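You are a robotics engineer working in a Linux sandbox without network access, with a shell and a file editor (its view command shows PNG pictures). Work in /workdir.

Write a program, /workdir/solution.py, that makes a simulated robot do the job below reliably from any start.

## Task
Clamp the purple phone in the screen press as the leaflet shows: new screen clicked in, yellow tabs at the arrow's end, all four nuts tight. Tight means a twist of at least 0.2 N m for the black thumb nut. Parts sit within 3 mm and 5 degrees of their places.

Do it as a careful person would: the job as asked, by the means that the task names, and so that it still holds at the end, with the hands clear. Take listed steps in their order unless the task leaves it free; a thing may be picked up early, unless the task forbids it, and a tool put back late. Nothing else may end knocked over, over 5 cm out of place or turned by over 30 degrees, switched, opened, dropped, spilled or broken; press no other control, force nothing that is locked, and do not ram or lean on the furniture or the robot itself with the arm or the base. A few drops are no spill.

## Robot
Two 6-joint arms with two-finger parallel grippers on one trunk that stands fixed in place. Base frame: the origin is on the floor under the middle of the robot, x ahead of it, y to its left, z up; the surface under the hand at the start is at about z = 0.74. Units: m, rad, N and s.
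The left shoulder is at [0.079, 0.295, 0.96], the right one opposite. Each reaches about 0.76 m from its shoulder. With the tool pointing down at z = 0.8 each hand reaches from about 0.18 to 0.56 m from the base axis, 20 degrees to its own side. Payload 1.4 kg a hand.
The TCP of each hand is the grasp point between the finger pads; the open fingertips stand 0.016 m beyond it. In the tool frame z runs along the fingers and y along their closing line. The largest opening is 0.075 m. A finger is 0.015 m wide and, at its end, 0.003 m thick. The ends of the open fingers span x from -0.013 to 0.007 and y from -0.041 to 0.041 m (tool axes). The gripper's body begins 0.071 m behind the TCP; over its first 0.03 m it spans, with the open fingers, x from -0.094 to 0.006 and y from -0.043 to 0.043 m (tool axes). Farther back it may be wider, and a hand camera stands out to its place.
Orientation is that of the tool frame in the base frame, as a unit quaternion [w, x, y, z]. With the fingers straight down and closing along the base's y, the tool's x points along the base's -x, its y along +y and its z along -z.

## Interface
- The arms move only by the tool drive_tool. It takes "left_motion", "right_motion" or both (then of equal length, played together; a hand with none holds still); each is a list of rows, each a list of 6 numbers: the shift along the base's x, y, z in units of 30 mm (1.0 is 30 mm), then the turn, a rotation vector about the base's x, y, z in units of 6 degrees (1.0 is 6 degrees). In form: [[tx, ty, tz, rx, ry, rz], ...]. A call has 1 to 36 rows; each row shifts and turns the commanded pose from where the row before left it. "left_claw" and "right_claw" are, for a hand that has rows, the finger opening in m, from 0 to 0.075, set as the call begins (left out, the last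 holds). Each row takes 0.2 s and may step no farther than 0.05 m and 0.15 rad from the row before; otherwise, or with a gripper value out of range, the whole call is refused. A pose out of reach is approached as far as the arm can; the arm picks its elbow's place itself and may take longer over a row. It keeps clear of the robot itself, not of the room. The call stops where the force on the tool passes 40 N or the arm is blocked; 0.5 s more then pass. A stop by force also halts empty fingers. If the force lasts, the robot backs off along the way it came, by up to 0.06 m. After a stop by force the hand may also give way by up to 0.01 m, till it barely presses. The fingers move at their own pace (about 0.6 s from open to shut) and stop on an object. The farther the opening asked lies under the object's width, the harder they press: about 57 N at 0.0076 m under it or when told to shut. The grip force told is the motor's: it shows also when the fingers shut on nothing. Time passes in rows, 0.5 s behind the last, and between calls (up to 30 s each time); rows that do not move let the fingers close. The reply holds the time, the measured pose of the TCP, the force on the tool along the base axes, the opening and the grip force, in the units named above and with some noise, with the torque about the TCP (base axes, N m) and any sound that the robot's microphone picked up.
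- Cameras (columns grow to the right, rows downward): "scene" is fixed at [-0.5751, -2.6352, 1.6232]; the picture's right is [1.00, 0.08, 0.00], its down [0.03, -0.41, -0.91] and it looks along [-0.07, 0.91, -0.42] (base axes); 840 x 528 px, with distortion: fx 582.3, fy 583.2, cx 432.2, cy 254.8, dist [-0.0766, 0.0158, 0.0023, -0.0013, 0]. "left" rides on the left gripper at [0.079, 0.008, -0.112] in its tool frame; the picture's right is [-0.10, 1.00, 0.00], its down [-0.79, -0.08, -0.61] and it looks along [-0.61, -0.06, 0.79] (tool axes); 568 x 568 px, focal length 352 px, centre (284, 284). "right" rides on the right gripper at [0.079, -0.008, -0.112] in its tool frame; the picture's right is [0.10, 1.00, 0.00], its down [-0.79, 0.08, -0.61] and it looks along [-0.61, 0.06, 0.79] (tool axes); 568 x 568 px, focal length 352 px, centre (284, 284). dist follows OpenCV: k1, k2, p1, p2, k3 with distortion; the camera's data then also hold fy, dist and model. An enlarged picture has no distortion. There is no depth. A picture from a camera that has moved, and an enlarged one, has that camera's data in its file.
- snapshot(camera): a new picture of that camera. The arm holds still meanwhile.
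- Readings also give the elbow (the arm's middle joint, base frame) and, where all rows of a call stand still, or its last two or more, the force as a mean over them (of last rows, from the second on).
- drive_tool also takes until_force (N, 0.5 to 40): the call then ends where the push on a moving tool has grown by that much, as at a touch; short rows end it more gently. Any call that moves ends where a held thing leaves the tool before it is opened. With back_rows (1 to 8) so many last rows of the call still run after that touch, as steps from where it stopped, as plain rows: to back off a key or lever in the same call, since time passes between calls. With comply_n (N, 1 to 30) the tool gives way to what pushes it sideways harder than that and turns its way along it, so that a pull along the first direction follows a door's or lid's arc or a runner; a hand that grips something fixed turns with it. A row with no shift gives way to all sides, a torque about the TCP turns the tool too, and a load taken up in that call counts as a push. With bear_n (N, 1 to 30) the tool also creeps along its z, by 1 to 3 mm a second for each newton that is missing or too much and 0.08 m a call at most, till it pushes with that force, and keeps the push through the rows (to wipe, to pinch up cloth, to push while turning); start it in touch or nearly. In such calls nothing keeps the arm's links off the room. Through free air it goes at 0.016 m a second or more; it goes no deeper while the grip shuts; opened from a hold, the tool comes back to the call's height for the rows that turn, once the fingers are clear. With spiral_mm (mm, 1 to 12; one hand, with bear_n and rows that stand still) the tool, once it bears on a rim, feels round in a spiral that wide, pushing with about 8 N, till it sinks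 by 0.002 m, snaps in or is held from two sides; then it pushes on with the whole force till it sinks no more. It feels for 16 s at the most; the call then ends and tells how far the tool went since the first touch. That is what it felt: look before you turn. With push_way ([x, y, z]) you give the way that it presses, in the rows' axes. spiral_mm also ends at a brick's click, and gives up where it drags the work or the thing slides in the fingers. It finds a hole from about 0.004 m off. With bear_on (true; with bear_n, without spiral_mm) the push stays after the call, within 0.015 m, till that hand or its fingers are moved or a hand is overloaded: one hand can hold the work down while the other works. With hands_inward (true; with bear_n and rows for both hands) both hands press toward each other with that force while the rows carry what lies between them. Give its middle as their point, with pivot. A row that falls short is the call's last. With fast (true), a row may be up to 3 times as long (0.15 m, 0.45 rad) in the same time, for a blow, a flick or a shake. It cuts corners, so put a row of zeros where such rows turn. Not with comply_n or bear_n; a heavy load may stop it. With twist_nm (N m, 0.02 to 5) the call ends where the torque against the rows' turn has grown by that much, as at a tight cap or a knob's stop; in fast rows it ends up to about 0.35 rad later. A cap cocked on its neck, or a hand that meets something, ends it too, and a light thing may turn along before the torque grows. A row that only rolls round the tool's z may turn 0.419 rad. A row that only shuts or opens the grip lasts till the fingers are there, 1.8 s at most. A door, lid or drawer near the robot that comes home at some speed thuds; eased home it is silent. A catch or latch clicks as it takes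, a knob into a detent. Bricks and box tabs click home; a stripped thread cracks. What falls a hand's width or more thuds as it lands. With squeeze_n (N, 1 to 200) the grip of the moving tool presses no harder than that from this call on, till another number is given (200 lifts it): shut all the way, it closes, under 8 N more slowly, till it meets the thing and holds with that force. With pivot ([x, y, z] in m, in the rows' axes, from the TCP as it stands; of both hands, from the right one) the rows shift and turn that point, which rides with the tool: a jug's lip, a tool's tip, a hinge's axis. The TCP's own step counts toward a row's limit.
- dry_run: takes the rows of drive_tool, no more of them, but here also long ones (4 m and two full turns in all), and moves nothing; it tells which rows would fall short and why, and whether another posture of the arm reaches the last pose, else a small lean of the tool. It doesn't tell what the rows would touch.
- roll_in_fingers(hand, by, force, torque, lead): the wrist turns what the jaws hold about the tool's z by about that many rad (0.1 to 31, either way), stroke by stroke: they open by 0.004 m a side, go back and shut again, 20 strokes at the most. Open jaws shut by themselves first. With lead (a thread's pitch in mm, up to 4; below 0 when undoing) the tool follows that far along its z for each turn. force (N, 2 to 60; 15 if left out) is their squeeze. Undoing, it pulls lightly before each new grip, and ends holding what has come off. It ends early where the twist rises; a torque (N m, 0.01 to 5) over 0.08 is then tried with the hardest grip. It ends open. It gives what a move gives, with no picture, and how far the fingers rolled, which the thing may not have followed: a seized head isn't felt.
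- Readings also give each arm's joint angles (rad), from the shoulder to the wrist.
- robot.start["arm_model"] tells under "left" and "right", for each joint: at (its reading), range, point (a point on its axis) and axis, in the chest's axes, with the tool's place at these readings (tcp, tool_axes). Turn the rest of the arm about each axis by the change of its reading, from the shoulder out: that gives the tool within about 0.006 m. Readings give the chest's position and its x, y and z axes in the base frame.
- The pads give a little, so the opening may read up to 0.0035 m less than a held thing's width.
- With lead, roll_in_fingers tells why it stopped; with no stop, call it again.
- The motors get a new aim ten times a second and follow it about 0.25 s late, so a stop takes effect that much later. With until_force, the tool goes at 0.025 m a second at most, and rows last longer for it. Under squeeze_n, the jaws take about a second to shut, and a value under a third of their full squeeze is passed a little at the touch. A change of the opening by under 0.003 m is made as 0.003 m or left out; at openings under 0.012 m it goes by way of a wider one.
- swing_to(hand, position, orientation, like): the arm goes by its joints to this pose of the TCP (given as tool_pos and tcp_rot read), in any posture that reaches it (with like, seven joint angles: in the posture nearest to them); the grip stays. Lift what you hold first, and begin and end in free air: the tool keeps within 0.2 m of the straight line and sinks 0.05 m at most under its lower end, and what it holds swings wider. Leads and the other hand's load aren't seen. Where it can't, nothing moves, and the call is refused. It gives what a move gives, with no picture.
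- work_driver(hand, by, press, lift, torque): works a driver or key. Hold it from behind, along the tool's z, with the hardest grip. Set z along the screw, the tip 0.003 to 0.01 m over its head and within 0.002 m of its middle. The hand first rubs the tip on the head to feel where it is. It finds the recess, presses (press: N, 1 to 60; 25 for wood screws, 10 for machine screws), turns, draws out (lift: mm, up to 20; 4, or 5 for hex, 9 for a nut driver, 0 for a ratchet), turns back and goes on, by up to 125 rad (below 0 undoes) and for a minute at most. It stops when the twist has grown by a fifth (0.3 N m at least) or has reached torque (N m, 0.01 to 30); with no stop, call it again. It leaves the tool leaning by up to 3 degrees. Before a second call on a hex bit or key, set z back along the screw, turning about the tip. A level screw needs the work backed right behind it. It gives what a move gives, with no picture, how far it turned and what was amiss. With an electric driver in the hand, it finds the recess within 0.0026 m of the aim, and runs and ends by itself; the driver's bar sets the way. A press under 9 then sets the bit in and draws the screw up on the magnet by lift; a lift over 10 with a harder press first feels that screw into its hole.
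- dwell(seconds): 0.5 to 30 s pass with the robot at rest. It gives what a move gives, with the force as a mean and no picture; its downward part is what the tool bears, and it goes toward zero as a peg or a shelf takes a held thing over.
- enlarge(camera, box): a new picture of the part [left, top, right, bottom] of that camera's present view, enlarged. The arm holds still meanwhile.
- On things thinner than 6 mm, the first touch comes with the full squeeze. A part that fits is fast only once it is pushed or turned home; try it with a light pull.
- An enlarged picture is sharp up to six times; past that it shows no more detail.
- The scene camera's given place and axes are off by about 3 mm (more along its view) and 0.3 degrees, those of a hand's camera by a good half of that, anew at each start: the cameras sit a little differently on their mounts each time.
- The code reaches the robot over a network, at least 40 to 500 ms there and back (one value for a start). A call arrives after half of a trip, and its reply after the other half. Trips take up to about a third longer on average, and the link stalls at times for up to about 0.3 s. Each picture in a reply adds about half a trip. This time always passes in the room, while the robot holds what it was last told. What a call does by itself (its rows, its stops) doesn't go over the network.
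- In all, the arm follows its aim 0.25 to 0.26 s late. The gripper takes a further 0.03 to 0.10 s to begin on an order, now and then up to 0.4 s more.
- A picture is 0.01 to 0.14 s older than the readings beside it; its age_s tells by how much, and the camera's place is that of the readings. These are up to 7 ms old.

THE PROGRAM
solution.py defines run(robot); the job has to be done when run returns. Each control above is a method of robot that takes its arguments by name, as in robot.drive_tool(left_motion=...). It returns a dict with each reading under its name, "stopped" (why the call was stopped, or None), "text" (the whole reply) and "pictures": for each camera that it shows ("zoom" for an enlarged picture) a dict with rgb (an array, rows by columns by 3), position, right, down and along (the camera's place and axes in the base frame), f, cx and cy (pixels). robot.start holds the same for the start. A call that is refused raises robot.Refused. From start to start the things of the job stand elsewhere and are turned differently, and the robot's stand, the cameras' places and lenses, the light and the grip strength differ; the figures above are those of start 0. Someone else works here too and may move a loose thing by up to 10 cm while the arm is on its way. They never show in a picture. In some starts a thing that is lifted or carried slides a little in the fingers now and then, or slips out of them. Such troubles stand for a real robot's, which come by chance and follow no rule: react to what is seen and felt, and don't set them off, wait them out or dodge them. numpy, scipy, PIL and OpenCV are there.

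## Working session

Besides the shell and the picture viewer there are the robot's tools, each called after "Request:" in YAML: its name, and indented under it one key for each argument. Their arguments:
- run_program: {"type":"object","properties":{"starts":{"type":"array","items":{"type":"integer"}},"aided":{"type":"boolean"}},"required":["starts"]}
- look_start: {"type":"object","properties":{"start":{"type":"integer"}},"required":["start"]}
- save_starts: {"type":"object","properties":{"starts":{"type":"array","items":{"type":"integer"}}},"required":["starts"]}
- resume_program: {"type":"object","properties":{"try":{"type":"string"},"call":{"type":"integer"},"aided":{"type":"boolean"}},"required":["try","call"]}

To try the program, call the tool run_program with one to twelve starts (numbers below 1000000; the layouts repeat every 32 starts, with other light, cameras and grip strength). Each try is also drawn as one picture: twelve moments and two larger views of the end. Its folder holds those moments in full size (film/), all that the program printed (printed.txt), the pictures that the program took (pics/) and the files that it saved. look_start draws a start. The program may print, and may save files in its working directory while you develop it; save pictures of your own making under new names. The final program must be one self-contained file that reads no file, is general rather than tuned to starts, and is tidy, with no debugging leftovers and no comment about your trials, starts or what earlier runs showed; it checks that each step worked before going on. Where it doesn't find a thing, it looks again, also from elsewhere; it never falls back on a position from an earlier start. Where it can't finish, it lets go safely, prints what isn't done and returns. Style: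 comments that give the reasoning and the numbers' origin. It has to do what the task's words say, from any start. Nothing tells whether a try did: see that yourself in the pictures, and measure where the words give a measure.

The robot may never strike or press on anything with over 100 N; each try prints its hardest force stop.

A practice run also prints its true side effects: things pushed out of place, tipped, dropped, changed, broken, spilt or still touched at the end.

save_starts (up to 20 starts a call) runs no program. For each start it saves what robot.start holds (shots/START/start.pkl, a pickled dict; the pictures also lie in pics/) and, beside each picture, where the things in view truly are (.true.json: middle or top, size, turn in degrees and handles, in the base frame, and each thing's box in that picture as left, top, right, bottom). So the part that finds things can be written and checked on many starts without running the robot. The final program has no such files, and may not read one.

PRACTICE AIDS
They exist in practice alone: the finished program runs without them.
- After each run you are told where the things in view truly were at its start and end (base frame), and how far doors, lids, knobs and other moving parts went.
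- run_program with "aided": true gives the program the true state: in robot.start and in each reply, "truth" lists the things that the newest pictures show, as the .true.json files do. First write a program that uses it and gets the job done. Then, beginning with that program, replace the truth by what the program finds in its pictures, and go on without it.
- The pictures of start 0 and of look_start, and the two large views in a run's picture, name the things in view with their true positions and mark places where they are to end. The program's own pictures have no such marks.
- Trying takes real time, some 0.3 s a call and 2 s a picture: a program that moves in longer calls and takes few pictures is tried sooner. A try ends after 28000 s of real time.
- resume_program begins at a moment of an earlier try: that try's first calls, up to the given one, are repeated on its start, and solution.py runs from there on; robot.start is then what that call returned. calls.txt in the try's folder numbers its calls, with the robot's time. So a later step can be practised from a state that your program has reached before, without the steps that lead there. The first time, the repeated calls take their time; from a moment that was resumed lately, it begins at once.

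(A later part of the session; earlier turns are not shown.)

```bash
cd /workdir; cat dev/src/80_job*
```

```text
# ---------------------------------------------------------------- the job

SCREEN_SEAT = 5.5   # over the phone's underside once it has clicked in; it lies 1 mm higher before
PAD_SEAT = BED_TOP + SCREEN_SEAT + 3
PLATE_SEAT, BAR_SEAT, NUT_SEAT = PAD_SEAT + 8, PAD_SEAT + 18, PAD_SEAT + 28
THREAD_START = 64.0   # a nut slides down its stud this far, and then sinks by the M6 pitch with each turn
PITCH = 1 * MM


def both_ways(x, z, yaw=0.0):
    return [flat(x * MM, 0, z * MM, yaw + turn) for turn in (0, np.pi)]


# For each kind: its seats in the base's frame, each with the poses that fill it.
SEATS = {"stop": [[flat(-s * (PIN_X + STOP_HOLE_X) * MM, 0, PLATE_TOP * MM, (s < 0) * np.pi)] for s in (1, -1)],
         "phone": [[shift(z=BED_TOP * MM)]],
         "screen": [[shift(z=(BED_TOP + SCREEN_SEAT) * MM)]],
         "pad": [both_ways(0, PAD_SEAT)],
         "plate": [both_ways(0, PLATE_SEAT)],
         "bar": [both_ways(s * STUD_X, BAR_SEAT, np.pi / 2) for s in (1, -1)],
         "nut": [[flat(i * STUD_X * MM, j * STUD_Y * MM, THREAD_START * MM, turn * DEG) for turn in range(0, 360, 15)]
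                 for i, j in QUADRANTS]}
# The stops' bevels take up about 3 mm. A bar can hang on a ledge of the studs, 6 mm over its seat. The screen
# has 1.2 mm of play and is let fall with the fingertips 1.8 mm over the phone's lips.
ENTRIES = {"stop": Entry([0.015], 0.9 * MM, 3 * MM, 0.004, 0.006, OVER_PINS),
           "phone": Entry([0.023], 1.2 * MM, 3 * MM, 0.007, 0.010, WIGGLES),
           "screen": Entry([0.017, 0.0043], 0.7 * MM, 1.2 * MM, 0.0, 0.0, []),
           "pad": Entry([0.015], 1.2 * MM, 2.5 * MM, 0.005, 0.007, WIGGLES),
           "plate": Entry([0.008], 0.9 * MM, 2 * MM, 0.003, 0.0045, WIGGLES),
           "bar": Entry([0.024], 0.9 * MM, 3 * MM, 0.003, 0.012, OVER_PINS),
           "nut": Entry([0.009], 0.8 * MM, 2.5 * MM, 0.003, 0.0038, OVER_PINS)}
SEATED = np.r_[np.array([1.2, 1.2, 0.3]) * MM, np.array([0.2, 0.2, 1.0]) * DEG]
JAMMED = np.r_[np.array([1.2, 1.2, 2.0]) * MM, np.array([1.2, 1.2, 1.0]) * DEG]
ON_STUD = np.r_[np.array([0.25, 0.25, 1.0]) * MM, np.array([1.0, 1.0, 0.01]) * DEG]
RUN_DOWN = -0.3 * MM  # a nut's height as seen, about 1 mm before it bears: the black rim shows it a little low
SNUG, TIGHT = 0.09, 0.4   # N m; twice the twist asked for, since it eases off once the nut stands still


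def towed(pose, point, step):
    """Where the base ends if one point of it is drawn by step. Its friction acts 62 mm from its middle, on average."""
    for _ in range(10):
        across = np.cross(UP, pose[:3, :3] @ point)
        spin = across @ step / 10 / (0.062 ** 2 + across @ across)
        pose = moved(pose, np.r_[(step / 10 - spin * across)[:2], 0, 0, 0, spin])
    return pose


class Job(Workshop):
    """The leaflet's steps."""

    @property
    def base(self):
        return self.world.of_kind("base")[0]

    def loose(self, kind):
        bodies = [body for body in self.world.of_kind(kind) if not body.on]
        return sorted(bodies, key=lambda body: norm((body.pose - self.base.pose)[:2, 3]))

    def planner(self, body):
        return Planner(self.arms.values(), body.kind, self.obstacles(body), self.failed)

    def spots(self, body, attitude=np.eye(4)):
        return self.free.spots(body.kind, [other for other in self.world.bodies if other is not body], attitude)

    def back_off(self):
        """Free the working hand, unless it carries something, and lift it."""
        for hand, arm in self.arms.items():
            if hand not in self.parked and not arm.held:
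                self.let_go(arm, min(OPEN, max(arm.width, arm.hold_width) + 0.01))

    def persist(self, step, tries, what):
        """Repeat a step till it reports success; what gets lost on the way is looked for."""
        cause = ""
        for _ in range(tries):
            try:
                if step():
                    return
            except Trouble as trouble:
                cause = f" ({trouble})"
                self.back_off()
                if isinstance(trouble, Lost):
                    self.find_again(trouble.body)
        raise Trouble(what + cause)

    # -- carrying parts

    def carry(self, way, body, target, entry, anchor=None):
        """Take a thing and leave it at target(). If it can't be brought there, it goes back where it was."""
        arm, arrived = self.use(way.arm.hand), False
        if not self.take(arm, body, way.grasp):
            return False
        try:
            arrived = self.put(arm, target, entry, anchor)
        except Lost as lost:
            # A thing that slips out right over its place may have fallen into it.
            arrived = lost.body is body and misfit(body, target())[0] < 0.004
            if not arrived:
                raise
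        finally:
            if arm.held and not arrived:
                self.failed.append(target() @ way.grasp.pose)
                self.put_back(arm)
        if arrived:
            self.let_go(arm, way.grasp.after, 0.04)
        return arrived

    def put_back(self, arm):
        arm.lift_off()
        self.put(arm, lambda: self.taken_at, ONTO_MAT)
        self.let_go(arm, min(OPEN, arm.width + PUT_SPARE))

    def set_down(self, way, body):
        """Carry a thing to a place on the mat."""
        if self.carry(way, body, lambda: way.target, ONTO_MAT):
            body.pose = levelled(body.pose, 0) if tilt_of(way.target) < 30 * DEG else way.target
            self.world.enter(body, SEATED * [3, 3, 1, 1, 1, 3])

    def sits(self, arm, body, seat):
        """Whether the thing just let go shows on its seat; if so, it rides on the base from now on.
        The screen's tab may be hidden; its proof is the click."""
        left, body.pose = body.pose, self.base.pose @ seat
        for other in self.world.riders(self.base):
            self.world.blur(other, CREEP * 2)
        self.world.enter(body, {"nut": ON_STUD, "screen": SEATED}.get(body.kind, JAMMED), self.base)
        found = body in self.glance(arm, self.base) or body.kind == "screen"
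        if found and max(misfit(body, self.base.pose @ seat)) < (0.007 if body.kind == "screen" else 0.0035):
            if body.kind != "nut":
                seen = inv(self.base.pose) @ body.pose
                body.pose = self.base.pose @ flat(*seen[:2, 3], seat[2, 3], yaw_of(seen))
                self.world.enter(body, SEATED, self.base)
            return True
        body.pose, body.pieces = left, SHAPES[body.kind]
        self.world.enter(body, LET_GO)
        return False

    def stand_up(self, body):
        """One carry that leaves a tipped nut or stop upright, or else on its side and facing so that the next
        one can. Let go with up to 20 degrees of lean it rights itself: it would tip over only past 35."""
        if body.kind == "nut":
            body.pose = body.pose @ rot_z(np.arctan2(-body.pose[2, 1], -body.pose[2, 0]))
        side = -DEG * np.sign(body.pose[2, 0])
        upright = sorted(((cost + lean / 8, pose) for lean in (0, 10, 20)
                          for cost, pose in self.spots(body, rot_y(lean * side))[:400]), key=lambda spot: spot[0])
        planner = self.planner(body)
        way = planner.direct(body.pose, upright, 0.015)
        if not way.arm:
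            way = planner.relayed(body.pose, self.spots(body, rot_y(90 * side)), upright[:300], 0.015)
        if not way.arm:
            raise Trouble(f"a {body.kind} cannot be stood up")
        self.set_down(way, body)

    def touch(self, arm, body, on_body, opening):
        """Bring the fingertips to 2 mm over a pose given in the body's frame."""
        self.travel(arm, arm.within_reach(raised(body.pose @ on_body, 0.04)), max(opening, 0.03))
        if not self.sight(arm, body.on or body, 0.001):
            raise Lost(body.on or body)
        arm.grip(opening, 10, rows=1)
        arm.settle(raised(body.pose @ on_body, 0.002))

    def swivel(self, body):
        """A far part that lies square to the arm can't be gripped, since the hand can't lean sideways over it.
        The shut fingers hook behind one end and draw it round by 22 degrees. It turns about the other of its
        rails (35 mm from its middle), which brings its corner to 4 mm from the next part."""
        planner, best = self.planner(body), Way()
        _, half, top = body.pieces[0].points.max(0)
        far = np.sign(body.pose[0, 1])
        for end in (1, -1):
            turn = shift(-end * 0.035) @ rot_z(-end * far * 22 * DEG) @ shift(end * 0.035)
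            taking = min(planner.taking(arm, grasp, body.pose @ turn) for arm in self.arms.values()
                         for grasp in side_grasps(body.kind) if grasp.cost < 9)
            edge = np.array([end * 0.05, far * half, 0.0])
            pull = shift(*(apply(turn, edge) - edge - [0, far * 0.006, 0]))
            for arm, yaw, pitch in product(self.arms.values(), range(-30, 31, 10), np.arange(0, 46, 5) * DEG):
                behind = 0.005 + top * np.tan(pitch + 4 * DEG) + TIP_HALF_WIDTH * MM / np.cos(pitch)
                tips = (shift(*(edge + [0, far * behind, TIP_HALF_WIDTH * MM * np.sin(pitch)]))
                        @ pointing((90 * far + yaw) * DEG, pitch) @ shift(z=-FINGERTIP * MM))
                cost = (taking + pitch + abs(yaw) / 60 + planner.strain(arm, body.pose @ tips, 0.0, 0.02)
                        + planner.strain(arm, body.pose @ pull @ tips, 0.0, 0.02))
                if cost < best.cost:
                    best = Way(cost, arm, Grasp(tips, 0.0, 0), target=(turn, pull))
        if not best.arm:
            raise Trouble(f"the {body.kind} is out of reach")
        arm, (turn, pull) = self.use(best.arm.hand), best.target
        self.touch(arm, body, best.grasp.pose, 0.0)
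        arm.drive(arm.shaken(arm.line(body.pose @ pull @ best.grasp.pose, 0.002), 0.5))
        body.pose = body.pose @ turn
        self.world.blur(body, CREEP * 10)
        arm.glide(moved(arm.truly(arm.aim), np.r_[body.pose[:3, 1] * far * 0.008, 0, 0, 0]), 0.004)
        arm.lift_off()
        self.travel(arm, self.viewpoint(arm, body.pose[:3, 3], 0.2), OPEN)
        if not self.sight(arm, body, 0.004):
            raise Lost(body)

    def bring(self, body, poses):
        """One carry towards a seat: onto it (true if it then sits), or to the mat for another grip or arm."""
        if tipped(body.kind, body.pose):
            self.stand_up(body)
            return False
        for pose in poses:
            # It may have fallen into its place.
            if max(misfit(body, self.base.pose @ pose)) < 0.004:
                arm = self.nearer(body.pose[:3, 3])
                self.travel(arm, self.viewpoint(arm, body.pose[:3, 3], 0.2), OPEN)
                if self.sits(arm, body, pose):
                    return True
                break
        entry, under, offset, drop = ENTRIES[body.kind], self.base, np.eye(4), 0.0
        if body.kind == "screen":
            under, offset, drop = self.world.of_kind("phone")[0], shift(z=-BED_TOP * MM), entry.heights[-1] + 0.004
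        planner, targets = self.planner(body), [(0.0, raised(under.pose @ offset @ pose, drop)) for pose in poses]
        lift = entry.heights[0] - drop
        way = planner.direct(body.pose, targets, lift)
        relay = planner.relayed(body.pose, self.spots(body), targets, lift, way.cost - 2) if way.cost > 4 else Way()
        if relay.arm:
            self.set_down(relay, body)
        elif way.arm:
            return (self.carry(way, body, lambda: under.pose @ offset @ poses[way.index], entry, self.base)
                    and self.sits(way.arm, body, poses[way.index]))
        elif body.kind in ("phone", "screen", "pad", "plate") and planner.endings(body.pose, targets, lift):
            self.swivel(body)
        else:
            raise Trouble(f"the {body.kind} or its place is out of reach")
        return False

    def seat_cost(self, pose):
        """What the farthest stop or bar would cost to put in, were the base at this pose."""
        obstacles, costs = self.obstacles(self.base) + solids(self.base.pieces, pose), []
        for kind in ("stop", "bar"):
            targets = max(([(0.0, pose @ seat) for seat in poses] for poses in SEATS[kind]), key=lambda t: t[0][1][0, 3])
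            endings = Planner(self.arms.values(), kind, obstacles).endings(pose, targets, ENTRIES[kind].heights[0], 1)
            costs.append(endings[0][0] if endings else 20)
        return max(costs)

    def tow_plan(self, home):
        """The stud, and the way to draw it, that best bring the far seats within reach and leave the base
        within 44 mm and 25 degrees of home. None where there is little to gain."""
        base, obstacles = self.base, self.obstacles(self.base)
        least, best = self.seat_cost(base.pose) - 1, None
        studs = sorted(([i * STUD_X * MM, j * STUD_Y * MM, (BED_TOP + 3) * MM] for i, j in QUADRANTS),
                       key=lambda stud: apply(base.pose, stud)[0])[:2]
        for length, stud, heading in product((20, 35, 50, 60) if least > 6 else (), studs, range(90, 271, 15)):
            step = apply(rot_z(heading * DEG), [length * MM, 0, 0])
            pose = towed(base.pose, stud, step)
            change = between(home, pose)
            if (norm(change[:2]) < 0.044 and abs(change[5]) < 25 * DEG
                    and gap(solids(base.pieces, pose), obstacles, 0.003) >= 0.003):
                cost = self.seat_cost(pose) + abs(change[5]) / (30 * DEG)
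                if cost < least:
                    least, best = cost, (stud, step)
        return best

    def draw_base(self, home):
        """Where the far seats are all but out of reach, take the base by a stud and draw it nearer.
        True if there is nothing (more) to gain."""
        plan = self.tow_plan(home)
        if not plan:
            return True
        (stud, step), base, planner, best = plan, self.base, self.planner(self.base), Way()
        for arm, yaw, pitch in product(self.arms.values(), range(0, 360, 15), np.arange(0, 31, 10) * DEG):
            tips = shift(*stud) @ pointing(yaw * DEG, pitch) @ shift(2 * MM, 0, -FINGERTIP * MM)
            cost = (pitch + abs(wrap(yaw * DEG + yaw_of(base.pose))) + planner.strain(arm, base.pose @ tips, 0.02, 0.04)
                    + planner.strain(arm, shift(*step) @ base.pose @ tips, 0.02, 0.04))
            if cost < best.cost:
                best = Way(cost, arm, Grasp(tips, 0.0056, 0))
        if not best.arm:
            return True
        arm = self.use(best.arm.hand)
        self.touch(arm, base, best.grasp.pose, best.grasp.before)
        arm.grip(0.0, 57, rows=1)
        if abs(arm.width - best.grasp.width) > 0.003:
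            raise Trouble("the fingers missed the stud")
        # The arm's spring takes up about 28 mm before the base slides, at 17 N, so the readings lead the way.
        start, aim = apply(base.pose, stud), arm.truly(arm.aim)
        in_hand = apply(inv(arm.tool), start)
        for _ in range(30):
            error = (start + step - apply(arm.tool, in_hand)) * [1, 1, 0]
            if norm(error) < 0.003:
                break
            aim = shift(*error * min(1, 0.004 / norm(error))) @ aim
            arm.require(arm.glide(aim, 0.002))
        arm.drive([arm.reading])
        base.pose = towed(base.pose, stud, apply(arm.tool, in_hand) - start)
        self.let_go(arm, best.grasp.before, 0.06)
        if not self.sight(arm, base, 0.005):
            raise Lost(base)
        return False

    def place_base(self):
        home = self.base.pose
        self.persist(lambda: self.draw_base(home), 4, "the base would not come within reach")

    def install(self, kind):
        """Fill the seats of a kind, the far ones first: later a part in front would be in the hand's way."""
        for poses in sorted(SEATS[kind], key=lambda poses: -(self.base.pose @ poses[0])[0, 3]):
            self.persist(lambda: self.bring(self.loose(kind)[0], poses), 10, f"the {kind} would not go onto its place")

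    def press_on(self, body):
        """Press on the middle of a part in the press, harder each time, till the screen snaps in.
        A screen that lies on one of the phone's lips is drawn to and fro, across and along, till it drops in."""
        planner, top = self.planner(body), body.pieces[0].points[:, 2].max()
        options = [(abs(pitch) / 15 + planner.strain(arm, body.pose @ tips, 0.0, 0.02), arm, tips)
                   for arm, yaw, pitch in product(self.arms.values(), range(0, 360, 15), range(-20, 51, 10))
                   for tips in [shift(z=top) @ pointing(yaw * DEG, pitch * DEG) @ shift(z=-FINGERTIP * MM)]]
        cost, arm, tips = min(options, key=lambda item: item[0] - 0.5 * min(item[1].room_at(body.pose @ item[2]), 0.6))
        if not np.isfinite(cost):
            raise Trouble(f"the {body.kind} is out of reach")
        self.touch(self.use(arm.hand), body, raised(tips, 0.003), 0.0)
        for rub, push in ((0, 20), (4, 25), (7, 30)):
            if rub and body.kind == "screen" and not self.robot.clicked:
                # The arm's spring takes up 10 mm of each stroke before the screen slides.
                for way in body.pose[:3, 1::-1].T:
                    arm.bear_down([shift(*way * 0.016 * np.sin(a)) @ arm.aim for a in np.arange(33) * np.pi / 16], rub)
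            if not self.robot.clicked:
                arm.bear_down([arm.aim] * 12, push)
        arm.lift_off()
        return self.robot.clicked

    def click_in(self):
        self.persist(lambda: self.press_on(self.world.of_kind("screen")[0]), 3, "the screen would not click in")

    # -- turning the nuts

    def height(self, nut):
        """How far a nut is over the bar."""
        return (inv(self.base.pose) @ nut.pose)[2, 3] - NUT_SEAT * MM

    def upright(self, nut):
        """The nut's place, with the base's axes."""
        return shift(*(nut.pose - self.base.pose)[:3, 3]) @ self.base.pose

    def stroke_for(self, nut):
        stroke = best_stroke(self.arms.values(), self.upright(nut), self.obstacles(nut))
        if stroke is None:
            raise Trouble("a nut is out of reach for turning")
        return stroke

    def hand_at(self, stroke, nut, yaw):
        return self.upright(nut) @ rot_z(yaw) @ stroke.grasp.pose

    def reach_for(self, stroke, nut):
        """Bring the open jaws round a nut on its stud."""
        arm = self.use(stroke.arm.hand)
        self.travel(arm, arm.within_reach(raised(self.hand_at(stroke, nut, stroke.first), 0.035)), stroke.grasp.before)
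        self.world.blur(self.base, CREEP * 5)
        if nut not in self.glance(arm, self.base):
            raise Lost(self.base)
        arm.settle(self.hand_at(stroke, nut, stroke.first))

    def arc(self, stroke, nut, first, last, pace, push=0.0):
        yaws = np.linspace(first, last, int(abs(last - first) / pace) + 2)[1:]
        return [stroke.arm.aim_for(raised(self.hand_at(stroke, nut, yaw), -push)) for yaw in yaws]

    def turn_nut(self, stroke, nut, angle, squeeze, twist, pace):
        """One stroke clockwise, leaving the jaws shut. Gives the angle turned and whether the twist ended it."""
        arm = stroke.arm
        self.world.blur(nut, [0, 0, 0.2 * MM, 0, 0, 0])
        self.glance(arm)
        if norm(between(arm.tool, self.hand_at(stroke, nut, stroke.first))[:3]) > 1.5 * MM:
            arm.settle(self.hand_at(stroke, nut, stroke.first))
        arm.grip(0.0, squeeze, rows=1)
        if abs(arm.width - stroke.grasp.width) > 0.003:
            raise Trouble("the fingers missed a nut")
        start, last = arm.reading, max(stroke.first - angle, stroke.last)
        arm.drive(self.arc(stroke, nut, stroke.first, last, pace, 1.5 * MM), twist_nm=twist)
        turned = (-yaw_of(arm.reading @ inv(start)) + 0.5) % (2 * np.pi) - 0.5
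        nut.pose = raised(nut.pose, -PITCH * turned / (2 * np.pi))
        return turned, "torque grew" in (arm.reply["stopped"] or "")

    def swing_back(self, stroke, nut, turned):
        arm = stroke.arm
        arm.grip(stroke.grasp.before, rows=1)
        arm.drive(self.arc(stroke, nut, stroke.first - turned, stroke.first, 0.135))
        arm.settle(self.hand_at(stroke, nut, stroke.first), 1.2 * MM)

    def run_down(self, nut, stroke):
        """Turn a nut down to just over the bar. One nut drawn up alone would tip the stack."""
        self.reach_for(stroke, nut)
        total = 0.0
        while total < 10 * 2 * np.pi:
            angle = max(0.3, 2 * np.pi * (self.height(nut) - RUN_DOWN + 0.2 * MM) / PITCH)
            turned, _ = self.turn_nut(stroke, nut, angle, 20, 0.25, 0.135)
            total += max(turned, 0.5)
            if self.height(nut) < RUN_DOWN:
                break
            self.swing_back(stroke, nut, turned)
        self.let_go(stroke.arm, stroke.grasp.before)
        return self.height(nut) < RUN_DOWN

    def draw_up(self, strokes, twist, angle):
        """Turn all nuts till each takes this twist, the highest first and by no more than angle at a time:
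        a load on one corner levers the screen out of the phone. Gives the most that one was turned."""
        totals, waiting, turned_before = dict.fromkeys(strokes, 0.0), list(strokes), set()
        for _ in range(40):
            nut = max(waiting, key=self.height) if twist == SNUG else waiting[0]
            self.reach_for(strokes[nut], nut)
            turned, stopped = self.turn_nut(strokes[nut], nut, angle, 57, twist, 0.06)
            self.let_go(strokes[nut].arm, strokes[nut].grasp.before)
            totals[nut] += turned
            # The joints' friction can end a twist as it begins, so that counts only the second time.
            done = stopped and (turned > 6 * DEG or nut in turned_before)
            turned_before.add(nut)
            waiting = [other for other in waiting if other is not nut] + [nut] * (not done)
            if not waiting:
                return max(totals.values())
        raise Trouble("a nut keeps turning")

    def tighten(self):
        # In the order of QUADRANTS, which runs crosswise.
        nuts = [min(self.world.of_kind("nut"), key=lambda nut: norm((nut.pose - self.base.pose @ poses[0])[:2, 3]))
                for poses in SEATS["nut"]]
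        strokes = {nut: self.stroke_for(nut) for nut in nuts}
        for nut in nuts:
            self.persist(lambda: self.run_down(nut, strokes[nut]), 3, "a nut would not run down")
        for twist, angle in ((SNUG, 80), (0.18, 50), (0.28, 50), (TIGHT, 60)):
            self.persist(lambda: self.draw_up(strokes, twist, angle * DEG) >= 0, 3, "the nuts would not draw up")
        for _ in range(4):
            # Each nut eases its neighbours, so they are gone over till none gives more than the hand's spring.
            self.persist(lambda: self.draw_up(strokes, TIGHT, 70 * DEG) < 35 * DEG, 4, "the nuts keep giving")
            self.robot.dwell(seconds=2)
            if self.robot.clicked:
                return
            self.press_on(self.world.of_kind("plate")[0])
        raise Trouble("the screen has popped out")

    def withdraw(self):
        """Leave both hands empty and clear of the table."""
        for arm in self.arms.values():
            if arm.held:
                self.put_back(arm)
        self.back_off()
        self.use(None)


def run(robot):
    job = Job(Ears(robot))
    steps = [("finding the parts", job.survey), ("bringing the base within reach", job.place_base)]
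    steps += [(f"placing the {kind}", partial(job.install, kind)) for kind in ("stop", "phone", "screen")]
    steps += [("clicking the screen in", job.click_in)]
    steps += [(f"placing the {kind}", partial(job.install, kind)) for kind in ("pad", "plate", "bar", "nut")]
    steps += [("tightening the nuts", job.tighten)]
    try:
        while steps:
            steps[0][1]()
            steps.pop(0)
    except Trouble as trouble:
        print(f"Gave up: {trouble}. Not done: {', '.join(name for name, _ in steps)}.")
    try:
        job.withdraw()
    except Trouble as trouble:
        print(f"The hands may not be clear: {trouble}.")
```

```bash
cd /workdir; cat dev/src/70_hands.py
```

```text
# ---------------------------------------------------------------- looking, taking and putting down

PARKED = {hand: shift(0.27, 0.43 * side, 0.98) @ pointing(0.4 * side, 0.1) for hand, side in SIDE.items()}
# Points that the survey looks at: depth behind the table's near edge, y, and a turn of the hand in degrees.
# The right hand begins where it sees the base, which ties its errors to those of the left one.
SURVEY = {"left": [(0.15, 0.47, -10), (0.27, 0.44, 0), (0.24, 0.26, 0), (0.22, 0.10, 15), (0.11, 0.15, 0), (0.13, 0.32, 30)],
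          "right": [(0.22, 0.10, -10), (0.28, -0.05, -15), (0.26, -0.21, 0), (0.12, -0.24, 0), (0.11, -0.02, -20),
                    (0.19, -0.10, 25)]}
COUNTS = {"base": 1, "stop": 2, "phone": 1, "screen": 1, "pad": 1, "plate": 1, "bar": 2, "nut": 4}
# How far a thing may lie from where it was gripped (tool axes), and from where it was let go.
HOLD_SIGMA = np.r_[np.array([2.5, 0.7, 1.5]) * MM, np.array([0.7, 3, 0.7]) * DEG]
SLIP_SIGMA = np.r_[np.array([8, 0.5, 6]) * MM, np.array([0.5, 12, 0.5]) * DEG]
LET_GO = np.r_[np.array([2.5, 2.5, 2.0]) * MM, np.array([2, 2, 3]) * DEG]
CREEP = np.r_[np.array([0.3, 0.3, 0.02]) * MM, np.array([0.01, 0.01, 0.15]) * DEG]
# How a thing is brought to a place: the heights over it at which it is lined up (just above pins, stops or
# studs), how closely if it can be and at worst, the height under which it is home, the height under which it
# is at least guided, and the pushes that are tried: a force (N), and the radius of circles made meanwhile.
Entry = namedtuple("Entry", "heights within worst home guided pushes")
WIGGLES = [(3, 0), (4, 0)]
OVER_PINS = [(3, 0), (3, 0), (4, 4 * MM), (4, 0), (5, 6 * MM), (6, 0)]
ONTO_MAT = Entry([0.012], 3 * MM, 0.02, 0.006, 0.009, WIGGLES)


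def misfit(body, pose):
    """How far the body's corners are, at most, beside and above their places at this pose."""
    if body.kind == "nut":
        points = np.array([[0, 0, 0], [0, 0, 0.006]])
    else:
        points = np.vstack([piece.points for piece in body.pieces])
    error = apply(body.pose, points) - apply(pose, points)
    return np.hypot(error[:, 0], error[:, 1]).max(), error[:, 2].max()


class Workshop:
    """Both arms and the map: finds things, and carries them from one pose to another."""

    def __init__(self, robot):
        self.robot, self.world, self.free = robot, World(), FreeSpace()
        self.arms = {hand: Arm(robot, hand, self.world) for hand in SIDE}
        self.parked = set()
        self.taken_at = None   # where the thing now carried lay before
        self.failed = []       # tool poses at which a carry went wrong
        self.edge = np.mean([near_edge(arm.view_of(robot.start["pictures"][hand])) for hand, arm in self.arms.items()])

    # -- moving about

    def obstacles(self, without=None):
        """All solids on the map. The leaflet leans back from at least 25 mm behind the farthest thing before it."""
        bodies = [body for body in self.world.bodies if body is not without]
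        out = [solid for body in bodies for solid in solids(body.pieces, body.pose)]
        for base in self.world.of_kind("base"):
            before = [solid[3][0] for body in self.world.bodies for solid in solids(body.pieces, body.pose)
                      if abs(body.pose[1, 3] - base.pose[1, 3]) < 0.3]
            out += solids(SHAPES["leaflet"], shift(max(before) + 0.025, base.pose[1, 3], TABLE))
        return out

    def use(self, hand):
        """Hand the table to one arm; the other waits aside."""
        for other, arm in self.arms.items():
            if other != hand and other not in self.parked:
                self.travel(arm, PARKED[other])
                self.parked.add(other)
        self.parked.discard(hand)
        return self.arms.get(hand)

    def lifted_clear(self, arm, pose, obstacles, opening):
        """How far a pose has to be raised for the hand and its load to pass 18 mm clear of everything."""
        for height in np.arange(0, 0.2, 0.008):
            moving = solids(hand_shape(opening), raised(pose, height))
            if arm.held:
                moving += solids(arm.held.pieces, raised(pose, height) @ arm.in_hand)
            if (min(solid[2][2] for solid in moving) > TABLE + 0.035 and gap(moving, obstacles, 0.018) >= 0.018
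                    and stand_gap(raised(pose, height)) > -0.004):
                break
        return height

    def travel(self, arm, pose, opening=None):
        """Up, across by the joints (which keeps them in range) and down. A load is carried low, so that
        it comes to no harm if it slips."""
        obstacles, start = self.obstacles(arm.held), arm.truly(arm.aim)
        width = round(max(arm.width, opening or 0), 3)
        first, last = arm.joints_for(start), arm.joints_for(pose)
        count = int(max(np.max(np.abs(last - first) / [0.06, 0.06, 0.08, 0.11, 0.11, 0.11]), 2)) + 1
        path = [arm.truly(forward(arm.hand, first + (last - first) * k / count)) for k in range(count + 1)]
        floor = np.array([step[2, 3] + self.lifted_clear(arm, step, obstacles, width) for step in path])
        # The arm lags and cuts corners, so each height also holds for the steps beside it.
        floor = np.max([floor, np.r_[floor[1:], floor[-1]], np.r_[floor[0], floor[:-1]]], axis=0)
        path = [arm.within_reach(raised(step, z - step[2, 3])) for step, z in zip(path, floor)]
        if path[0][2, 3] > start[2, 3] + 0.012:
            arm.require(arm.glide(path[0], 0.015))
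        aims = [arm.aim_for(step) for step in path[1:]]
        arm.require(arm.drive(aims, opening))
        if norm(between(path[-1], pose)) > 0.002:
            arm.require(arm.glide(pose, 0.012))

    def viewpoint(self, arm, point, distance=0.24, turn=0.0):
        """A pose from which the point shows in the clear part of the picture, above the fingers."""
        heading = np.arctan2(*(point - swivel_axis(arm.hand))[1::-1]) + turn
        eye = arm.mount @ shift(0, -0.3 * distance, 0.95 * distance)
        tried = [shift(*point) @ pointing(heading, pitch * DEG) @ shift(*-eye[:3, 3])
                 for pitch in (0, 5, -5, 10, -10, 15, 20, 25, 30)]
        return next((pose for pose in tried if arm.room_at(pose) > 0.06), max(tried, key=arm.room_at))

    def nearer(self, point):
        return self.use(min(SIDE, key=lambda hand: norm(point - swivel_axis(hand))))

    # -- the survey

    def calibrate_mount(self, arm):
        """The fingertips are where the tool frame says, so their picture tells where the camera sits."""
        steps = []
        for opening, radius in ((0.03, 0.035), (OPEN, 0.055)):
            arm.grip(opening, rows=4)
            view = arm.look(apply(arm.tool, [0, 0, 0.005]), radius)
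            fingers = Body("fingers", view.tool, view.fingers)
            fit(view, [fingers], spread(np.full(3, 2 * MM), np.full(3, 0.1 * DEG), FIXED), reaches=(16, 10, 5, 3))
            if fingers.merit > 0:
                steps.append(between(np.eye(4), inv(fingers.pose) @ view.tool))
        if steps:
            arm.mount = moved(np.eye(4), np.mean(steps, axis=0)) @ arm.mount
        return len(steps) == 2

    def survey_pictures(self, jitter=0.0):
        """Pictures of the whole table, each with the arm's reply at the time."""
        shots = []
        for hand, postures in SURVEY.items():
            arm = self.use(hand)
            for depth, y, turn in postures:
                point = np.array([self.edge + depth + jitter / 20, y, TABLE])
                self.travel(arm, self.viewpoint(arm, point, 0.35, turn * DEG + jitter), OPEN)
                view = arm.look()
                shots.append((arm, arm.reply, view))
                if not arm.calibrated and light_behind_fingers(view):
                    arm.calibrated = self.calibrate_mount(arm)
            if not arm.calibrated:
                arm.calibrated = self.calibrate_mount(arm)
        return shots

    def replay(self, shots):
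        """Go through stored pictures as if the arms stood there again."""
        for arm, reply, view in shots:
            present, arm.reply = arm.reply, reply
            self.world.forget(arm, 0.0)
            view.tool, view.mount = arm.tool, arm.mount
            yield arm, view
            arm.reply = present
            self.world.forget(arm, 0.0)

    def map_things(self, shots):
        """Enter all things. Where there are too many of a kind, those seen most often are kept."""
        sightings = {}
        for groups in ((SINGLE, ("bar", "stop")), (("plate",), ("nut",))):
            for arm, view in self.replay(shots):
                self.free.add(view)
                for kinds in groups:
                    for body in register_nuts(self.world, view) if "nut" in kinds else register(self.world, arm, view, kinds):
                        sightings[body] = sightings.get(body, 0) + body.support
        for kind, count in COUNTS.items():
            for rank, body in enumerate(sorted(self.world.of_kind(kind), key=lambda body: -sightings.get(body, 0))):
                if rank >= count or body not in sightings:
                    self.world.bodies.remove(body)

    def missing(self):
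        return [kind for kind, count in COUNTS.items() if len(self.world.of_kind(kind)) < count]

    def survey(self):
        shots = self.survey_pictures()
        # A first pass takes out the degrees by which the arms are off; the map is made in a second.
        for arm, view in self.replay(shots):
            register(self.world, arm, view, SINGLE)
        self.world.bodies.clear()
        for arm in self.arms.values():
            self.world.enter(arm, ERROR_SIGMA)
        self.map_things(shots)
        self.search(shots)

    def search(self, shots):
        """Look for missing things in these pictures, and then all over the table, each time from other places."""
        for jitter in (None, 0.35, -0.35, 0.7):
            if jitter and self.missing():
                shots = self.survey_pictures(jitter)
            views = [(view, self.world.tool_covariance(arm)) for arm, view in self.replay(shots)]
            for kind in self.missing():
                while kind in self.missing() and relocate(self.world, views, kind):
                    pass
        if self.missing():
            raise Trouble("cannot find: " + ", ".join(self.missing()))

    def pictures_round(self, point):
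        arm, shots = self.nearer(point), []
        for turn, aside in ((0.5, (0.04, 0.03, 0)), (0, (0, 0, 0)), (-0.5, (-0.02, -0.03, 0))):
            self.travel(arm, self.viewpoint(arm, np.r_[point[:2], TABLE] + aside, 0.32, turn), OPEN)
            view = arm.look()
            shots.append((arm, arm.reply, view))
        return shots

    def find_again(self, body):
        """A thing was moved or has slipped out: look round its last place, and then all over the table."""
        shots = self.pictures_round(body.pose[:3, 3])
        if self.world.riders(body):
            return self.follow_base(body, shots)
        self.world.bodies.remove(body)
        self.search(shots)

    def follow_base(self, base, shots):
        """The base is found again, with all that is on it, by its stops: its red bed may be covered."""
        group = [base] + self.world.riders(base)
        poses = [body.pose for body in group]
        stops = [body for body in group if body.kind == "stop"]
        for arm, view in self.replay(shots):
            tried = detect(view, "stop", self.world.tool_covariance(arm), work_area(view), astray=True)
            for seen, stop in product(tried, stops):
                old = poses[group.index(stop)]
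                move = levelled(seen.pose, PLATE_TOP) @ inv(levelled(old, PLATE_TOP))
                if abs(yaw_of(move)) < 60 * DEG:
                    for body, pose in zip(group, poses):
                        body.pose = move @ pose
                    self.world.blur(base, LYING / 5)
                    if base in self.world.observe(arm, view, [base] + stops, (16, 10, 5, 2.5)):
                        return
        raise Trouble("cannot find the press")

    # -- single pictures

    def check_hold(self, arm, view):
        """Measure how the held thing lies in the fingers. Edges of things close by mislead the fit, so
        once there is a measure, it stands until another fits clearly better."""
        body, axes = arm.held, np.kron(np.eye(2), view.tool[:3, :3])
        tried, pads = [], solids(hand_shape(round(arm.width / 2, 3))[:1], view.tool)
        for sigma, reaches, bonus in ((FIXED, (2.5,), 0.1 if arm.hold_seen else -0.05),
                                      (HOLD_SIGMA, (8, 4, 2.5), 0), (SLIP_SIGMA, (30, 16, 8, 4, 2.5), -0.05)):
            covariance = spread(sigma, FIXED)
            covariance[:6, :6] = axes @ covariance[:6, :6] @ axes.T
            body.pose = view.tool @ arm.in_hand
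            fit(view, [body], covariance, self.world.bodies, np.array(reaches) * max(1, view.f / 600))
            between_pads = gap(pads, solids(body.pieces, body.pose), 0.002) < 0.001
            tried.append((body.merit + bonus - (not between_pads), body.support, body.pose))
            if tried[-1][0] > 0.42:
                break
        _, body.support, body.pose = max(tried, key=lambda item: item[0])
        if body.support > 0.55:
            arm.in_hand, arm.hold_seen = inv(view.tool) @ body.pose, True
        body.pose = view.tool @ arm.in_hand
        return body.support > 0.45

    def catch_up(self, arm, view, body):
        """Edges close by would hold a fit that is some millimetres off, so a wide search is tried against it."""
        start, tool = body.pose, view.tool
        merits = []
        for doubt, reaches in ((2 * MM, (6, 2.5)), (10 * MM, (28, 14, 7, 2.5))):
            covariance = spread([doubt, doubt, 0.1 * MM, 1e-3, 1e-3, 10 * doubt], FIXED)
            covariance[6:, 6:] += self.world.tool_covariance(arm)
            fit(view, [body], covariance, self.world.bodies, reaches)
            merits.append(body.merit)
            seen, body.pose, view.tool = tool @ inv(view.tool) @ body.pose, start, tool
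            if merits[0] > 0.35:
                return
        if merits[1] > max(merits[0] + 0.08, 0.1):
            self.world.move(body, flat(*seen[:2, 3], 0, between(start, seen)[5]) @ shift(*-start[:2, 3]))
            self.world.blur(body, CREEP * 10)

    def glance(self, arm, sought=None):
        """Take a picture and fit what lies round the hand; gives the bodies that were found."""
        view = arm.look()
        if arm.held:
            self.check_hold(arm, view)
        if sought and sought.kind != "nut":
            self.catch_up(arm, view, sought)
        bodies = [body for body in self.world.bodies if body is not arm.held and (body.on or body.kind != "nut")
                  and norm((body.pose - view.tool)[:2, 3]) < (0.03 if body.kind == "nut" else 0.25)]
        for body in bodies:
            if body.kind != "nut":
                self.world.blur(body, CREEP / 2 if body.on else CREEP)
        return self.world.observe(arm, view, bodies)

    def sight_nut(self, arm, nut):
        """See in an enlarged picture how a nut lies."""
        centre = apply(nut.pose, [0, 0, 0.01])
        ground = max(TABLE + REST_TOP / 2 * MM, (nut.pose - grounded("nut", nut.pose))[2, 3])
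        view = arm.look(centre, 0.04)
        scene = [body for body in self.world.bodies if body is not nut]
        best = adjust_nut(view, nut.pose, scene, 4 if tipped("nut", nut.pose) else 1)
        for place, patch in dark_spots(view, ground):
            if best.merit < 0.42 and norm((place - centre)[:2]) < 0.025:
                best = max(best, fit_nut(view, patch, scene, ground), key=lambda body: body.merit)
        nut.samples = best.samples
        if best.merit < 0:
            return False
        # The nut is round, so its frame is kept turned as it was.
        change = between(best.pose, nut.pose)[3:] @ best.pose[:3, 2]
        nut.pose, nut.support = best.pose @ rot_z(change), best.support
        return True

    def sight(self, arm, body, doubt):
        """Find a body where the map has it, give or take doubt (m)."""
        self.world.blur(body, np.r_[doubt, doubt, 0, 0, 0, doubt * 15])
        found = self.glance(arm, body)
        return self.sight_nut(arm, body) if body.kind == "nut" else body in found

    # -- taking and putting down

    def take(self, arm, body, grasp):
        """Pick a body up. False, with nothing moved, if it doesn't lie as planned or the hand can't get there."""
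        planned, opening = body.pose, grasp.before
        top = max(solid[3][2] for solid in solids(body.pieces, body.pose))
        above = top + 0.006 - apply(planned @ grasp.approach, [0, 0, FINGERTIP * MM])[2]
        self.travel(arm, arm.within_reach(raised(planned @ grasp.approach, above + 0.035)), opening)
        for doubt, height, within in ((0.004, above, 1.5 * MM), (0.001, 0.0, 0.9 * MM)):
            # From just above it, a strongly pitched hand sees a flat top too slantwise to measure it.
            if not self.sight(arm, body, doubt) and (height or body.samples >= 12):
                raise Lost(body)
            change = between(planned, body.pose)
            if norm(change[:3]) > 0.012 or norm(change[3:]) > 12 * DEG:
                return False
            goal = raised(body.pose @ grasp.approach, height)
            arm.settle(goal, within)
            if norm(between(goal, arm.tool)[:3]) > 0.007:
                self.failed.append(goal)
                arm.lift_off()
                return False
        arm.grip(0.0, GRIPS[body.kind][0], rows=1)
        if abs(arm.width - grasp.width + 0.001) > 0.004:
            self.let_go(arm, opening)
            raise Lost(body)
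        # The jaws have centred the thing and turned it square to themselves.
        lying = inv(arm.tool) @ body.pose
        arm.held, arm.hold_seen, arm.hold_width = body, False, arm.width
        arm.in_hand = shift(*(lying - inv(grasp.approach))[:3, 3] * [1, 0, 1]) @ inv(grasp.pose)
        self.taken_at = arm.tool @ arm.in_hand
        arm.glide(raised(arm.truly(arm.aim), 0.02), 0.005)
        self.glance(arm)
        return True

    def let_go(self, arm, opening, lift=0.03):
        body, arm.held = arm.held, None
        arm.grip(opening, rows=3)
        arm.lift_off(lift)
        if body:
            self.world.enter(body, LET_GO)

    def align(self, arm, goal, entry, anchor):
        """Bring the held thing to goal(), going by pictures of it and of what lies under it.
        At the end of the arm's reach, 2 degrees of lean gain 8 mm, and the parts' play allows that."""
        def wanted():
            return arm.within_reach(goal(), 2 * DEG, arm.in_hand)

        for _ in range(6):
            if arm.room_at(wanted() @ inv(arm.in_hand)) < -0.02 or not arm.settle(wanted() @ inv(arm.in_hand)):
                return False
            self.glance(arm, anchor)
            off = misfit(arm.held, wanted())[0]
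            if off < entry.within:
                break
        return off < entry.worst

    def hover(self, arm, pose, anchor):
        """Bring the held thing over a pose, and make sure that the body it is to go on is still there."""
        for height in (0.015, 0.035, 0.06):
            self.travel(arm, arm.within_reach(raised(pose @ inv(arm.in_hand), height)))
            if anchor in self.glance(arm, anchor) or anchor is None:
                return
        raise Lost(anchor)

    def line_up(self, arm, target, entry, anchor):
        """Go down through the heights over target(). A thing that is let fall into its place stays higher by
        as much as the fingertips reach under it."""
        def goal():
            under = -apply(inv(arm.in_hand), hand_shape(OPEN)[0].points)[:, 2].min()
            return raised(target(), height + (0.0 if entry.pushes else max(0.0, under)))

        body = arm.held
        body.pieces = SHAPES[body.kind]
        self.hover(arm, raised(target(), entry.heights[0]), anchor)
        for height in entry.heights:
            if not self.align(arm, goal, entry, anchor):
                return False
            if body.kind == "screen":
                body.pieces = INLAID_SCREEN
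        return True

    def push_home(self, arm, target, entry, anchor, doubt):
        """Lower the held thing by feel till it shows at its place, or is at least guided there. Joint friction
        can set it down 3 mm aside; it is then shaken across, aiming twice as far, since the soft arm trails."""
        body, aside = arm.held, np.zeros(3)
        for force, radius in entry.pushes:
            path = [aside * min(1, a) + radius * np.sin(a / 4) * np.array([np.cos(a), np.sin(a), 0])
                    for a in np.linspace(0, 4 * np.pi, 20 if radius else 9)]
            arm.bear_down(arm.shaken([shift(*step) @ arm.aim for step in path]), force)
            self.glance(arm, anchor)
            if misfit(body, target())[1] < entry.home + doubt:
                return True
            aside = np.clip(2 * (target() - body.pose)[:3, 3], -0.006, 0.006) * [1, 1, 0]
        if misfit(body, target())[1] < entry.guided + doubt:
            return True
        arm.lift_off()
        return False

    def put(self, arm, target, entry, anchor=None):
        """Bring the held thing to target(). Its height in the fingers is known to 2 mm or so only,
        which later tries allow for."""
        return any(self.line_up(arm, target, entry, anchor)
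                   and (not entry.pushes or self.push_home(arm, target, entry, anchor, doubt))
                   for doubt in (0.0, 1 * MM, 2 * MM))
```

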